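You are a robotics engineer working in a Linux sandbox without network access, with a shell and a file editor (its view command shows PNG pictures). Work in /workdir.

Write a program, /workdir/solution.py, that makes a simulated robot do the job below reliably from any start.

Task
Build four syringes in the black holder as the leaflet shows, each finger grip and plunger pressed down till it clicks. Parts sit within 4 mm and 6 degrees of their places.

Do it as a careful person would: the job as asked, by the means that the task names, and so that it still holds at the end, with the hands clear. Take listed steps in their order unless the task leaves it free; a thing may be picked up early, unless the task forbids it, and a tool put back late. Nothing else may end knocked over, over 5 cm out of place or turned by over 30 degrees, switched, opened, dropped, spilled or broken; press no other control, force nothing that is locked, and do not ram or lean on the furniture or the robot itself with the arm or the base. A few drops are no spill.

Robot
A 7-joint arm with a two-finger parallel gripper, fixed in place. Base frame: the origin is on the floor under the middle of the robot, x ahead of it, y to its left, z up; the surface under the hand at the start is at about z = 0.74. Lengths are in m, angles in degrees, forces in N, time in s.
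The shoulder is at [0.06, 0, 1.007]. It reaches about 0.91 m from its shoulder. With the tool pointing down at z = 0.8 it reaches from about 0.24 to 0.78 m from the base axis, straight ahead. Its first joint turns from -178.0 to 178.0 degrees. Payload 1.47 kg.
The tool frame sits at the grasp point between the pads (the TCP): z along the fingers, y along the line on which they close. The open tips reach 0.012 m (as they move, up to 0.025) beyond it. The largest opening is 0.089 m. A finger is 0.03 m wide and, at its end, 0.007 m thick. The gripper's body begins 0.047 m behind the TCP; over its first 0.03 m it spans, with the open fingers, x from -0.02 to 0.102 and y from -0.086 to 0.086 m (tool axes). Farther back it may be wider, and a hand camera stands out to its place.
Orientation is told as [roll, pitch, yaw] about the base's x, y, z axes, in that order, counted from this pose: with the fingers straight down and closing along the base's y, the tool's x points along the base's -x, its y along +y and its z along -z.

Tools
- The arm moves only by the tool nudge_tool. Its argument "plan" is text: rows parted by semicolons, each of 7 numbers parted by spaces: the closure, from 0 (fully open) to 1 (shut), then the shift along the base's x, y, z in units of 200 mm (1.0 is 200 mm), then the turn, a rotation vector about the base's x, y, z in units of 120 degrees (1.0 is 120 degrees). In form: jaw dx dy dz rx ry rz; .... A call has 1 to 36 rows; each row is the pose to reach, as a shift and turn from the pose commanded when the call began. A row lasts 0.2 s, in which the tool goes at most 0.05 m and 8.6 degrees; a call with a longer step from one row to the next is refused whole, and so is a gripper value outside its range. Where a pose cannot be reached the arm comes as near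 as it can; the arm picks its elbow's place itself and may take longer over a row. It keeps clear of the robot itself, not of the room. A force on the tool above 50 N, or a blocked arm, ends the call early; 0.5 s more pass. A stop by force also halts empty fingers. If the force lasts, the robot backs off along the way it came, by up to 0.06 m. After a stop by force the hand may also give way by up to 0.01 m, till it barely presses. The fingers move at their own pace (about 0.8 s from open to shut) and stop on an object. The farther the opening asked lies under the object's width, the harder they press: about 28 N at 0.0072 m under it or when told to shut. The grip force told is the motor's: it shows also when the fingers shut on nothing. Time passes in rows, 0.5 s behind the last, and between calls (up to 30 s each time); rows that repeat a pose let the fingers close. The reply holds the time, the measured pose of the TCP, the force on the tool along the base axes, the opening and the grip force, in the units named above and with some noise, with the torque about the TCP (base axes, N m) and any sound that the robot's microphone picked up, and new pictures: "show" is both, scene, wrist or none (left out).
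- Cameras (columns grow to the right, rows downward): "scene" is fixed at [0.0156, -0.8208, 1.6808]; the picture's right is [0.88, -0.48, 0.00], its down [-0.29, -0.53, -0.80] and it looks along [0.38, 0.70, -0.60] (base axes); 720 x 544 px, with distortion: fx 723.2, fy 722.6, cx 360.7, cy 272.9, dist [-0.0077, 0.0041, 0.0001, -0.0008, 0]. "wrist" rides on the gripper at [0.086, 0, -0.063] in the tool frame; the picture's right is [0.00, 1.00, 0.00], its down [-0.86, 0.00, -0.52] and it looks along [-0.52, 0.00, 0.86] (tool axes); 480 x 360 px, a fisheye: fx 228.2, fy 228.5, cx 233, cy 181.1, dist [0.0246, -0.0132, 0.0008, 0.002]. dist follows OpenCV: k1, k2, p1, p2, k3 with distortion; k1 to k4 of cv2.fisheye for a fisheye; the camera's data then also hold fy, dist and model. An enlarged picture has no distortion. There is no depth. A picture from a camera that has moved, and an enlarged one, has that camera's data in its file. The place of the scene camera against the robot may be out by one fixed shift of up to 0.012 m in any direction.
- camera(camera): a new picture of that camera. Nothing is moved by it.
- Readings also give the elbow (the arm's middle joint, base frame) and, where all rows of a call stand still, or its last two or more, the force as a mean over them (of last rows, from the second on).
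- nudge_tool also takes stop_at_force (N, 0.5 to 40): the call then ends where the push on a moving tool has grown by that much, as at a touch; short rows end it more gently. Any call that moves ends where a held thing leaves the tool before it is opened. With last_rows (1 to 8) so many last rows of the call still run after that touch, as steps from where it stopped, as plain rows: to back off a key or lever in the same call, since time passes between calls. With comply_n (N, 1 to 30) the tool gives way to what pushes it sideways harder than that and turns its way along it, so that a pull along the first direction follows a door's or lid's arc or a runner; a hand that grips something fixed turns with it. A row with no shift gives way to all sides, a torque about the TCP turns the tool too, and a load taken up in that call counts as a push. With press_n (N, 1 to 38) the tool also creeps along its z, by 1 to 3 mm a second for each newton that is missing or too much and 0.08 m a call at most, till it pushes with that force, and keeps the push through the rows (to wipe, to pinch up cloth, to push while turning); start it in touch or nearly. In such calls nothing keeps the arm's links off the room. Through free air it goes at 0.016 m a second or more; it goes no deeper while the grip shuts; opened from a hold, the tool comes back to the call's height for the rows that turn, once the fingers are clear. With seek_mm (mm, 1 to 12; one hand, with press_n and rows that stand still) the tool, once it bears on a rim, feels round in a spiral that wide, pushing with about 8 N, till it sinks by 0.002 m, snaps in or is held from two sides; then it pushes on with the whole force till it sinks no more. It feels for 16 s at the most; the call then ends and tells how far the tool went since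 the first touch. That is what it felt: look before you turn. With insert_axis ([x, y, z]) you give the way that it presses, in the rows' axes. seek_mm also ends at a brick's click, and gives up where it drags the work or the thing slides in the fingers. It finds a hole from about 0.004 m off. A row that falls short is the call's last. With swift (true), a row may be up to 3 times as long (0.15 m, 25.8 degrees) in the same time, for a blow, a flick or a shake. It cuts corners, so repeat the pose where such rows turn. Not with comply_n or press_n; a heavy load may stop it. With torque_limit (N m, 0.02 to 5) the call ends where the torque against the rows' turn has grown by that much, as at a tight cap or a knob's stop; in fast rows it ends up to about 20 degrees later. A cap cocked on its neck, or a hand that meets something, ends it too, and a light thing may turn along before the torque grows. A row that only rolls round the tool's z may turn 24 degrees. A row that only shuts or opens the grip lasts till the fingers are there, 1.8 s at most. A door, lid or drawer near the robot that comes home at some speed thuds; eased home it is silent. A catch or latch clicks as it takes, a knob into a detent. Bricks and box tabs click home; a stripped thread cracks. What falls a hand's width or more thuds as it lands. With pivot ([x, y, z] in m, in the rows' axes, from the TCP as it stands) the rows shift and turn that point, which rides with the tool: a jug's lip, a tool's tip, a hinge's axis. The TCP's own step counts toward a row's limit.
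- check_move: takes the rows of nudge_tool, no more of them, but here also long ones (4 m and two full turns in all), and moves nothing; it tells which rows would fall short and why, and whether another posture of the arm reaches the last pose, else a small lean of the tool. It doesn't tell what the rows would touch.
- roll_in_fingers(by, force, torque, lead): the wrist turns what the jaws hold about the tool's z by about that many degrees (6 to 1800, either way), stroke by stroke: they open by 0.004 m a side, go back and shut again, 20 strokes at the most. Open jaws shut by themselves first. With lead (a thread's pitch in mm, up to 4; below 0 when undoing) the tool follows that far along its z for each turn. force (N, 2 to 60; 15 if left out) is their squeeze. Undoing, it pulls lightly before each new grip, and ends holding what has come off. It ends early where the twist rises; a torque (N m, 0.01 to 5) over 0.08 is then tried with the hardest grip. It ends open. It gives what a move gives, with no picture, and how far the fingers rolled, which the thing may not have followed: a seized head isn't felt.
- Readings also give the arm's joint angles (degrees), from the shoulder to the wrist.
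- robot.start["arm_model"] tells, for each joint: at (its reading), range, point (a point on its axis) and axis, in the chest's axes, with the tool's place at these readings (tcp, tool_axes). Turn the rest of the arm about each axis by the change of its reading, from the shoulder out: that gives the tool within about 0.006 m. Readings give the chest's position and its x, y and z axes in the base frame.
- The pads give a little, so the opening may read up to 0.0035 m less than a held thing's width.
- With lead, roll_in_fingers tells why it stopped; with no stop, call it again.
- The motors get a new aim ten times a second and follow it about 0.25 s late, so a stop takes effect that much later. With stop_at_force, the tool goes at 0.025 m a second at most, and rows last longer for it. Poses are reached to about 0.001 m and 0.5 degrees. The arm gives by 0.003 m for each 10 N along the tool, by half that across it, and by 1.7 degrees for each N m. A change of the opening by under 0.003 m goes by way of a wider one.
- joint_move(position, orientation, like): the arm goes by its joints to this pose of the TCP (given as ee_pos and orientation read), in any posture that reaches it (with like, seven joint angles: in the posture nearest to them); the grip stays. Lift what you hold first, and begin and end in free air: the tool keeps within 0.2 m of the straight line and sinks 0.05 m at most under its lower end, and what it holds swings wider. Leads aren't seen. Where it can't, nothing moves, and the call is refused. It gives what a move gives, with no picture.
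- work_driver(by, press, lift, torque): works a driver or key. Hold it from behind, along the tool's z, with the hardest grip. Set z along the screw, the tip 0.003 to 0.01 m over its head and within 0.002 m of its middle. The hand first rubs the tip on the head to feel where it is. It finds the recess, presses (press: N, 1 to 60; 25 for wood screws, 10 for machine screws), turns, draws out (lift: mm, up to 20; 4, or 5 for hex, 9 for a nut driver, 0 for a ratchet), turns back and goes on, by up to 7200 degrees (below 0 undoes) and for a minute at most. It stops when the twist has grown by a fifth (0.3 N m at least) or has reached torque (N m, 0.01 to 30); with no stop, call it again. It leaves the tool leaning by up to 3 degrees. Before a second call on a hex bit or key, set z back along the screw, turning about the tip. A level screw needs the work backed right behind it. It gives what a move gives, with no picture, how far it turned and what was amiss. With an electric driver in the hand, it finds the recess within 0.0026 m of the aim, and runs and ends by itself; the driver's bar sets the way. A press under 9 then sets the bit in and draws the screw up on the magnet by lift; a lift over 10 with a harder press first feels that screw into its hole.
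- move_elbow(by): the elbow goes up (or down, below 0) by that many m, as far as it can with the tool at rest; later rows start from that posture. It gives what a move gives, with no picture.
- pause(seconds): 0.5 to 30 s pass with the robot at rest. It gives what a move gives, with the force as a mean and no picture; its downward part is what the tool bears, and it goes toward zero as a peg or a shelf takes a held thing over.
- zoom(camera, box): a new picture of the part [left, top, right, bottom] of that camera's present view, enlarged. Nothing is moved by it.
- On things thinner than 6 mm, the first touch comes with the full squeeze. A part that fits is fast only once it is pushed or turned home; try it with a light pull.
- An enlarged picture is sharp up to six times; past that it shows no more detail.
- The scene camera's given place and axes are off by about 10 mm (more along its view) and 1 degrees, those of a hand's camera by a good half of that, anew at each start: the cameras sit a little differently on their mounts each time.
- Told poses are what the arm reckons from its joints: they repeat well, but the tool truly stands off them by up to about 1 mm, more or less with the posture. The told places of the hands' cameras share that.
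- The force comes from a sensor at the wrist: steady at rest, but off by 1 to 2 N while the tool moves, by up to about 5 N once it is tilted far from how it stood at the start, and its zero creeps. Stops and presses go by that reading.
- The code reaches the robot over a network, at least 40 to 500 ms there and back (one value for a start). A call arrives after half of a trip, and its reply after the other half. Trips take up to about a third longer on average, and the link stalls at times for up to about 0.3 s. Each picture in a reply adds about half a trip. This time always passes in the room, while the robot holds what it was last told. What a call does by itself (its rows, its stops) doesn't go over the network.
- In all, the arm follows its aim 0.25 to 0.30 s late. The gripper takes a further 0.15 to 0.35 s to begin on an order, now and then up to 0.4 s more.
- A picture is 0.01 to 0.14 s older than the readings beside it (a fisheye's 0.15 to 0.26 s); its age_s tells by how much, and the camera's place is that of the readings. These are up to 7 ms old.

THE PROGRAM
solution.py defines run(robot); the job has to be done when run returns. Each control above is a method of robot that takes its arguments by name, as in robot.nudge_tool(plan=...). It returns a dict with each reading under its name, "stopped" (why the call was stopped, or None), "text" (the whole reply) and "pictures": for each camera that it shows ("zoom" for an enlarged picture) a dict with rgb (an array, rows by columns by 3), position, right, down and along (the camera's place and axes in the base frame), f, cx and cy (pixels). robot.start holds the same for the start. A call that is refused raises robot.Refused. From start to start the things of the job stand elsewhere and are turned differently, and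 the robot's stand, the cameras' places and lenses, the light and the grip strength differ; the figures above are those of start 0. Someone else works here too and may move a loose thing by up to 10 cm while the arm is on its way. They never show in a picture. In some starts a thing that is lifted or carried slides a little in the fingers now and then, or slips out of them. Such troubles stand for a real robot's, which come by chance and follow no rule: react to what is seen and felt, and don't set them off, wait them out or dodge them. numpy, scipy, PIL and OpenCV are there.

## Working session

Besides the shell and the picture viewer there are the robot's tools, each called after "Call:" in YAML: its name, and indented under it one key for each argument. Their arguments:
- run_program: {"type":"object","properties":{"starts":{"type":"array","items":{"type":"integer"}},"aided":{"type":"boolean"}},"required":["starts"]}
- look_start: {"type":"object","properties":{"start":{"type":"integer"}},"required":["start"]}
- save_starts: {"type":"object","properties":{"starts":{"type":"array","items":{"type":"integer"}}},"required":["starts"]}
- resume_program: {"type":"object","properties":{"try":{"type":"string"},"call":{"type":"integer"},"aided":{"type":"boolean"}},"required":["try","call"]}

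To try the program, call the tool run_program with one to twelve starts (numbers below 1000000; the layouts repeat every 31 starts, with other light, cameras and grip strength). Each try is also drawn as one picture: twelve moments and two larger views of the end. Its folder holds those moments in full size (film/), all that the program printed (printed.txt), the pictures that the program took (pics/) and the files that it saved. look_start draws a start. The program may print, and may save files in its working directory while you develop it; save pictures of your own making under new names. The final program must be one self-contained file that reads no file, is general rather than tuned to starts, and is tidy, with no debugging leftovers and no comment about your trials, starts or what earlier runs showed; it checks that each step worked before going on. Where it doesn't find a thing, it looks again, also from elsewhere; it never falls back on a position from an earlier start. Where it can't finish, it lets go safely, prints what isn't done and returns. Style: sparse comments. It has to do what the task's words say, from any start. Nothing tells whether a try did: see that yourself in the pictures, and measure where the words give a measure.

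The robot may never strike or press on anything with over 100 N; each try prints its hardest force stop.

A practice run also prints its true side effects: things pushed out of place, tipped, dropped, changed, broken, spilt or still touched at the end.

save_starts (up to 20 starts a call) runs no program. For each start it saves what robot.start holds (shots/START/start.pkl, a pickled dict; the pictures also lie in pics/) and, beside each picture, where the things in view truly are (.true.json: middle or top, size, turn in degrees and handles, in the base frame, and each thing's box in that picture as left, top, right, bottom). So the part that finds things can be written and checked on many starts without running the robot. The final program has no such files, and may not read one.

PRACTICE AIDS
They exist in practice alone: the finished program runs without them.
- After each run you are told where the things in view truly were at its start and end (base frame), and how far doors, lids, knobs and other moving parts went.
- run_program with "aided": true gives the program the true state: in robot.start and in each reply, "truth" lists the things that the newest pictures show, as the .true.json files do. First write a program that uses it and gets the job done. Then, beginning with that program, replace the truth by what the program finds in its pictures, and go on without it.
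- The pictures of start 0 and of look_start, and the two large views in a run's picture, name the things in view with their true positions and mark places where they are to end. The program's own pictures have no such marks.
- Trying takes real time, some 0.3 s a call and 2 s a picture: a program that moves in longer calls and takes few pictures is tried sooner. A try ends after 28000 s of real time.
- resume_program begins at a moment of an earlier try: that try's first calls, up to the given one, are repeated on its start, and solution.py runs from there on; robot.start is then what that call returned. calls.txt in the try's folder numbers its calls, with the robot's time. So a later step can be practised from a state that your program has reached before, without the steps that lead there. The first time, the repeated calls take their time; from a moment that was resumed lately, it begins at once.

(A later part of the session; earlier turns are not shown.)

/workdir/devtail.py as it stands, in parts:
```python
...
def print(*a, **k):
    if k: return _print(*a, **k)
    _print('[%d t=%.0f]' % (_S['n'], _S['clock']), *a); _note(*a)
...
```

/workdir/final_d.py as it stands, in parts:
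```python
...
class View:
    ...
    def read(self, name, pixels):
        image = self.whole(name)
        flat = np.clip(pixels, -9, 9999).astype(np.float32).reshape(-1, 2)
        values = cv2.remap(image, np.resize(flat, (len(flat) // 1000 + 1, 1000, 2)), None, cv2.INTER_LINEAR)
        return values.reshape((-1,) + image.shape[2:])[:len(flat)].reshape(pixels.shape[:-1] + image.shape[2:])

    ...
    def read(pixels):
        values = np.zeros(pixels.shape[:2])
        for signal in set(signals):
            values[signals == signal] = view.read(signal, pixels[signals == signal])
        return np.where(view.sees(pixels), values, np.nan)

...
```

Call:
run_program:
  starts: [356,357,358,359,360,361,362]
  aided: false

```text
start 356: the program ran to its end; ended at 696 s after 386 calls; force stops 0; side effects: none; picture: runs/052_start356/film.png
truly, at the start (base frame, m): glass barrel middle [0.682, 0.226, 0.793], turned -122.0 degrees; glass barrel middle [0.753, 0.198, 0.793], turned -176.0 degrees; glass barrel middle [0.636, 0.466, 0.793], turned -32.0 degrees; glass barrel middle [0.707, 0.099, 0.793], turned -23.0 degrees; finger grip middle [0.482, 0.033, 0.745], turned 173.0 degrees; plunger middle [0.696, -0.137, 0.807], turned -90.0 degrees; finger grip middle [0.598, 0.376, 0.745], turned 136.0 degrees; plunger middle [0.696, -0.187, 0.807], turned -70.0 degrees; finger grip middle [0.47, 0.117, 0.745], turned 154.0 degrees; plunger middle [0.697, -0.237, 0.807], turned -50.0 degrees; finger grip middle [0.602, -0.156, 0.745], turned -10.0 degrees; plunger middle [0.697, -0.287, 0.807], turned -30.0 degrees
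truly, at the end (base frame, m): glass barrel middle [0.638, -0.052, 0.801], turned -123.0 degrees; glass barrel middle [0.638, 0.268, 0.801], turned 140.0 degrees; glass barrel middle [0.638, 0.203, 0.801], turned 0.0 degrees; glass barrel middle [0.638, 0.013, 0.801], turned 45.0 degrees; finger grip middle [0.638, 0.013, 0.855], turned 90.0 degrees; plunger middle [0.638, -0.052, 0.83], turned -179.0 degrees; finger grip middle [0.638, 0.268, 0.855], turned 91.0 degrees; plunger middle [0.638, 0.203, 0.83], turned -145.0 degrees; finger grip middle [0.638, 0.203, 0.855], turned -89.0 degrees; plunger middle [0.638, 0.268, 0.83], turned 70.0 degrees; finger grip middle [0.638, -0.052, 0.855], turned 90.0 degrees; plunger middle [0.638, 0.013, 0.83], turned -104.0 degrees
All four syringes are built.

start 357: the program ran to its end; ended at 688 s after 412 calls; force stops 0; side effects: none; picture: runs/052_start357/film.png
truly, at the start (base frame, m): glass barrel middle [0.488, 0.432, 0.793], turned -142.0 degrees; glass barrel middle [0.597, 0.192, 0.793], turned 20.0 degrees; glass barrel middle [0.459, 0.055, 0.793], turned 31.0 degrees; glass barrel middle [0.599, 0.137, 0.793], turned -66.0 degrees; finger grip middle [0.437, 0.278, 0.745], turned -42.0 degrees; plunger middle [0.606, -0.229, 0.807], turned -58.0 degrees; finger grip middle [0.385, -0.077, 0.745], turned -63.0 degrees; plunger middle [0.632, -0.271, 0.807], turned -38.0 degrees; finger grip middle [0.346, 0.056, 0.745], turned 105.0 degrees; plunger middle [0.659, -0.313, 0.807], turned -18.0 degrees; finger grip middle [0.643, 0.046, 0.745], turned 124.0 degrees; plunger middle [0.686, -0.356, 0.807], turned 2.0 degrees; plunger stand middle [0.646, -0.292, 0.755], turned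 32.0 degrees; leaflet middle [0.81, 0.169, 0.873], turned -87.0 degrees
truly, at the end (base frame, m): glass barrel middle [0.538, -0.037, 0.801], turned 6.0 degrees; glass barrel middle [0.538, -0.102, 0.801], turned -91.0 degrees; glass barrel middle [0.538, 0.153, 0.802], turned 150.0 degrees; glass barrel middle [0.538, 0.218, 0.801], turned 9.0 degrees; finger grip middle [0.538, -0.102, 0.855], turned 88.0 degrees; plunger middle [0.538, -0.102, 0.83], turned 1.0 degrees; finger grip middle [0.538, 0.218, 0.855], turned -90.0 degrees; plunger middle [0.538, 0.153, 0.83], turned 38.0 degrees; finger grip middle [0.539, 0.153, 0.855], turned 90.0 degrees; plunger middle [0.538, 0.218, 0.83], turned 106.0 degrees; finger grip middle [0.538, -0.037, 0.855], turned 87.0 degrees; plunger middle [0.538, -0.037, 0.83], turned 47.0 degrees; barrel stand middle [0.608, 0.358, 0.767], turned 0.0 degrees; leaflet middle [0.81, 0.169, 0.873], turned -87.0 degrees
All four syringes are built.

start 358: the program ran to its end; ended at 853 s after 488 calls; force stops 0; side effects: none; picture: runs/052_start358/film.png
truly, at the start (base frame, m): glass barrel middle [0.483, 0.42, 0.793], turned -171.0 degrees; glass barrel middle [0.641, 0.476, 0.793], turned -127.0 degrees; glass barrel middle [0.61, 0.082, 0.793], turned 122.0 degrees; glass barrel middle [0.491, 0.018, 0.793], turned 143.0 degrees; finger grip middle [0.396, 0.243, 0.745], turned -82.0 degrees; plunger middle [0.607, -0.206, 0.807], turned -91.0 degrees; finger grip middle [0.413, 0.119, 0.745], turned 146.0 degrees; plunger middle [0.607, -0.256, 0.807], turned -71.0 degrees; finger grip middle [0.507, -0.257, 0.745], turned -5.0 degrees; plunger middle [0.606, -0.306, 0.807], turned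 -51.0 degrees; finger grip middle [0.709, -0.237, 0.745], turned -38.0 degrees; plunger middle [0.605, -0.356, 0.807], turned -31.0 degrees; barrel stand middle [0.603, 0.358, 0.767], turned 10.0 degrees
truly, at the end (base frame, m): glass barrel middle [0.538, -0.102, 0.801], turned -154.0 degrees; glass barrel middle [0.538, 0.218, 0.802], turned -143.0 degrees; glass barrel middle [0.538, 0.153, 0.802], turned -88.0 degrees; glass barrel middle [0.538, -0.037, 0.801], turned 127.0 degrees; finger grip middle [0.538, -0.037, 0.855], turned 89.0 degrees; plunger middle [0.538, -0.102, 0.83], turned -121.0 degrees; finger grip middle [0.538, -0.102, 0.855], turned 90.0 degrees; plunger middle [0.538, -0.037, 0.83], turned -162.0 degrees; finger grip middle [0.538, 0.153, 0.855], turned -90.0 degrees; plunger middle [0.538, 0.153, 0.83], turned 39.0 degrees; finger grip middle [0.538, 0.218, 0.855], turned 89.0 degrees; plunger middle [0.538, 0.218, 0.83], turned -31.0 degrees; barrel stand middle [0.603, 0.358, 0.767], turned 10.0 degrees; leaflet middle [0.777, 0.119, 0.873], turned -91.0 degrees
Setback: a barrel cannot be seen from close by.
Setback: a barrel cannot be seen from close by.
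All four syringes are built.

start 359: the program ran to its end; ended at 789 s after 415 calls; force stops 0; side effects: none; picture: runs/052_start359/film.png
truly, at the start (base frame, m): glass barrel middle [0.481, 0.169, 0.793], turned 171.0 degrees; glass barrel middle [0.553, 0.068, 0.759], turned -83.0 degrees; glass barrel middle [0.702, 0.071, 0.793], turned -24.0 degrees; glass barrel middle [0.615, 0.261, 0.76], turned 60.0 degrees; finger grip middle [0.508, -0.023, 0.745], turned 25.0 degrees; plunger middle [0.653, -0.252, 0.807], turned -74.0 degrees; finger grip middle [0.407, -0.018, 0.745], turned -163.0 degrees; plunger middle [0.666, -0.3, 0.807], turned -54.0 degrees; finger grip middle [0.452, 0.167, 0.745], turned 106.0 degrees; plunger middle [0.68, -0.348, 0.807], turned -34.0 degrees; finger grip middle [0.54, -0.255, 0.745], turned 126.0 degrees; plunger middle [0.694, -0.396, 0.807], turned -14.0 degrees
truly, at the end (base frame, m): glass barrel middle [0.588, -0.087, 0.802], turned 80.0 degrees; glass barrel middle [0.588, 0.103, 0.801], turned -154.0 degrees; glass barrel middle [0.588, -0.152, 0.802], turned -170.0 degrees; glass barrel middle [0.588, 0.168, 0.801], turned 66.0 degrees; finger grip middle [0.589, -0.087, 0.855], turned 90.0 degrees; plunger middle [0.589, -0.152, 0.83], turned 1.0 degrees; finger grip middle [0.588, 0.103, 0.855], turned 90.0 degrees; plunger middle [0.588, 0.103, 0.83], turned -163.0 degrees; finger grip middle [0.588, 0.168, 0.855], turned 90.0 degrees; plunger middle [0.588, 0.168, 0.83], turned -109.0 degrees; finger grip middle [0.589, -0.152, 0.855], turned -91.0 degrees; plunger middle [0.588, -0.087, 0.83], turned 31.0 degrees; barrel stand middle [0.676, 0.259, 0.767], turned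 -1.0 degrees
Setback: fell short.
All four syringes are built.

start 360: the program ran to its end; ended at 776 s after 424 calls; force stops 0; side effects: none; picture: runs/052_start360/film.png
truly, at the start (base frame, m): glass barrel middle [0.475, 0.284, 0.793], turned 12.0 degrees; glass barrel middle [0.396, 0.171, 0.793], turned -118.0 degrees; glass barrel middle [0.49, 0.099, 0.793], turned -169.0 degrees; glass barrel middle [0.627, 0.014, 0.793], turned 22.0 degrees; finger grip middle [0.64, 0.142, 0.745], turned 58.0 degrees; plunger middle [0.706, -0.237, 0.807], turned -100.0 degrees; finger grip middle [0.42, 0.124, 0.745], turned -37.0 degrees; plunger middle [0.698, -0.286, 0.807], turned -80.0 degrees; finger grip middle [0.409, -0.126, 0.745], turned 119.0 degrees; plunger middle [0.689, -0.335, 0.807], turned -60.0 degrees; finger grip middle [0.402, 0.207, 0.745], turned 136.0 degrees; plunger middle [0.681, -0.385, 0.807], turned -40.0 degrees; barrel stand middle [0.608, 0.308, 0.767], turned 0.0 degrees
truly, at the end (base frame, m): glass barrel middle [0.538, 0.168, 0.801], turned 94.0 degrees; glass barrel middle [0.538, -0.152, 0.801], turned 93.0 degrees; glass barrel middle [0.538, -0.087, 0.802], turned 102.0 degrees; glass barrel middle [0.538, 0.103, 0.801], turned 14.0 degrees; finger grip middle [0.538, -0.087, 0.855], turned 90.0 degrees; plunger middle [0.538, -0.152, 0.83], turned 5.0 degrees; finger grip middle [0.538, 0.103, 0.855], turned 89.0 degrees; plunger middle [0.538, 0.103, 0.83], turned -110.0 degrees; finger grip middle [0.538, 0.168, 0.855], turned -89.0 degrees; plunger middle [0.538, -0.087, 0.83], turned 15.0 degrees; finger grip middle [0.538, -0.152, 0.855], turned 90.0 degrees; plunger middle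 [0.538, 0.168, 0.83], turned 53.0 degrees; barrel stand middle [0.608, 0.308, 0.767], turned 0.0 degrees; leaflet middle [0.793, 0.106, 0.873], turned -92.0 degrees
Setback: a finger grip is not where it was.
All four syringes are built.

start 361: the program ran to its end; ended at 839 s after 443 calls; force stops 0; side effects: none; picture: runs/052_start361/film.png
truly, at the start (base frame, m): glass barrel middle [0.559, 0.433, 0.793], turned -52.0 degrees; glass barrel middle [0.537, 0.341, 0.793], turned -167.0 degrees; glass barrel middle [0.612, 0.549, 0.793], turned -95.0 degrees; glass barrel middle [0.536, 0.253, 0.793], turned 83.0 degrees; finger grip middle [0.334, 0.165, 0.745], turned 33.0 degrees; plunger middle [0.658, -0.08, 0.807], turned -112.0 degrees; finger grip middle [0.489, 0.022, 0.745], turned 171.0 degrees; plunger middle [0.639, -0.126, 0.807], turned -92.0 degrees; finger grip middle [0.406, 0.342, 0.745], turned 52.0 degrees; plunger middle [0.621, -0.173, 0.807], turned -72.0 degrees; finger grip middle [0.399, -0.115, 0.745], turned -72.0 degrees; plunger middle [0.603, -0.219, 0.807], turned -52.0 degrees; plunger stand middle [0.63, -0.149, 0.755], turned -22.0 degrees
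truly, at the end (base frame, m): glass barrel middle [0.588, 0.318, 0.801], turned 53.0 degrees; glass barrel middle [0.588, 0.253, 0.801], turned 120.0 degrees; glass barrel middle [0.588, 0.063, 0.801], turned 146.0 degrees; glass barrel middle [0.588, -0.002, 0.801], turned 85.0 degrees; finger grip middle [0.588, 0.063, 0.855], turned -90.0 degrees; plunger middle [0.588, 0.063, 0.83], turned 174.0 degrees; finger grip middle [0.588, 0.253, 0.855], turned 90.0 degrees; plunger middle [0.588, -0.002, 0.83], turned 14.0 degrees; finger grip middle [0.588, 0.318, 0.855], turned -90.0 degrees; plunger middle [0.588, 0.253, 0.83], turned -132.0 degrees; finger grip middle [0.588, -0.002, 0.855], turned -90.0 degrees; plunger middle [0.588, 0.318, 0.83], turned -114.0 degrees
Setback: a finger grip is not where it was.
All four syringes are built.

start 362: the program ran to its end; ended at 1163 s after 728 calls; force stops 0; side effects: none; picture: runs/052_start362/film.png
truly, at the start (base frame, m): glass barrel middle [0.688, -0.197, 0.793], turned 68.0 degrees; glass barrel middle [0.6, -0.402, 0.752], turned 126.0 degrees; glass barrel middle [0.887, -0.272, 0.753], turned 9.0 degrees; glass barrel middle [0.449, -0.45, 0.759], turned -163.0 degrees; finger grip middle [0.523, -0.24, 0.745], turned -37.0 degrees; plunger middle [0.256, -0.522, 0.807], turned -108.0 degrees; finger grip middle [0.598, -0.455, 0.745], turned 166.0 degrees; plunger middle [0.24, -0.569, 0.807], turned -88.0 degrees; finger grip middle [0.468, -0.322, 0.745], turned -147.0 degrees; plunger middle [0.224, -0.616, 0.807], turned -68.0 degrees; finger grip middle [0.251, -0.383, 0.745], turned 7.0 degrees; plunger middle [0.208, -0.664, 0.807], turned -48.0 degrees
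truly, at the end (base frame, m): glass barrel middle [0.379, -0.523, 0.801], turned 143.0 degrees; glass barrel middle [0.559, -0.343, 0.802], turned 156.0 degrees; glass barrel middle [0.887, -0.272, 0.753], turned 9.0 degrees; glass barrel middle [0.606, -0.297, 0.802], turned -56.0 degrees; finger grip middle [0.605, -0.297, 0.855], turned -135.0 degrees; plunger middle [0.379, -0.523, 0.83], turned -32.0 degrees; finger grip middle [0.559, -0.343, 0.855], turned 45.0 degrees; plunger middle [0.606, -0.297, 0.83], turned 62.0 degrees; finger grip middle [0.379, -0.523, 0.855], turned 45.0 degrees; plunger middle [0.224, -0.616, 0.807], turned -68.0 degrees; finger grip middle [0.251, -0.383, 0.745], turned 7.0 degrees; plunger middle [0.559, -0.343, 0.83], turned 72.0 degrees
Setback: no barrel can be reached.
Setback: no barrel can be reached.
Setback: no barrel can be reached.
Setback: no barrel can be reached.
Setback: no barrel can be reached.
Setback: no barrel can be reached.
Setback: no barrel can be reached.
Setback: a barrel cannot be seen from close by.
Setback: no barrel can be reached.
Setback: no barrel can be reached.
Setback: a barrel cannot be seen from close by.
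Setback: a barrel cannot be seen from close by.
Setback: no barrel can be reached.
Setback: a barrel cannot be seen from close by.
Setback: no barrel can be reached.
Setback: a barrel cannot be seen from close by.
Setback: no barrel can be reached.
Setback: no barrel can be reached.
Setback: no barrel can be reached.
Setback: no barrel can be reached.
Setback: a barrel cannot be seen from close by.
Not done: 1 x barrel not fitted; 1 x finger grip not fitted; 1 x plunger not fitted.
```

```bash
cd /workdir && cmp solution.py final_d.py && echo same && python3 -c "import ast;ast.parse(open('solution.py').read());print('ok')" && wc -l solution.py && grep -nE "open\(|pickle|truth|imwrite|\.save\(" solution.py | head
```

```text
same
ok
1981 solution.py
252:    def map_open(self):
```

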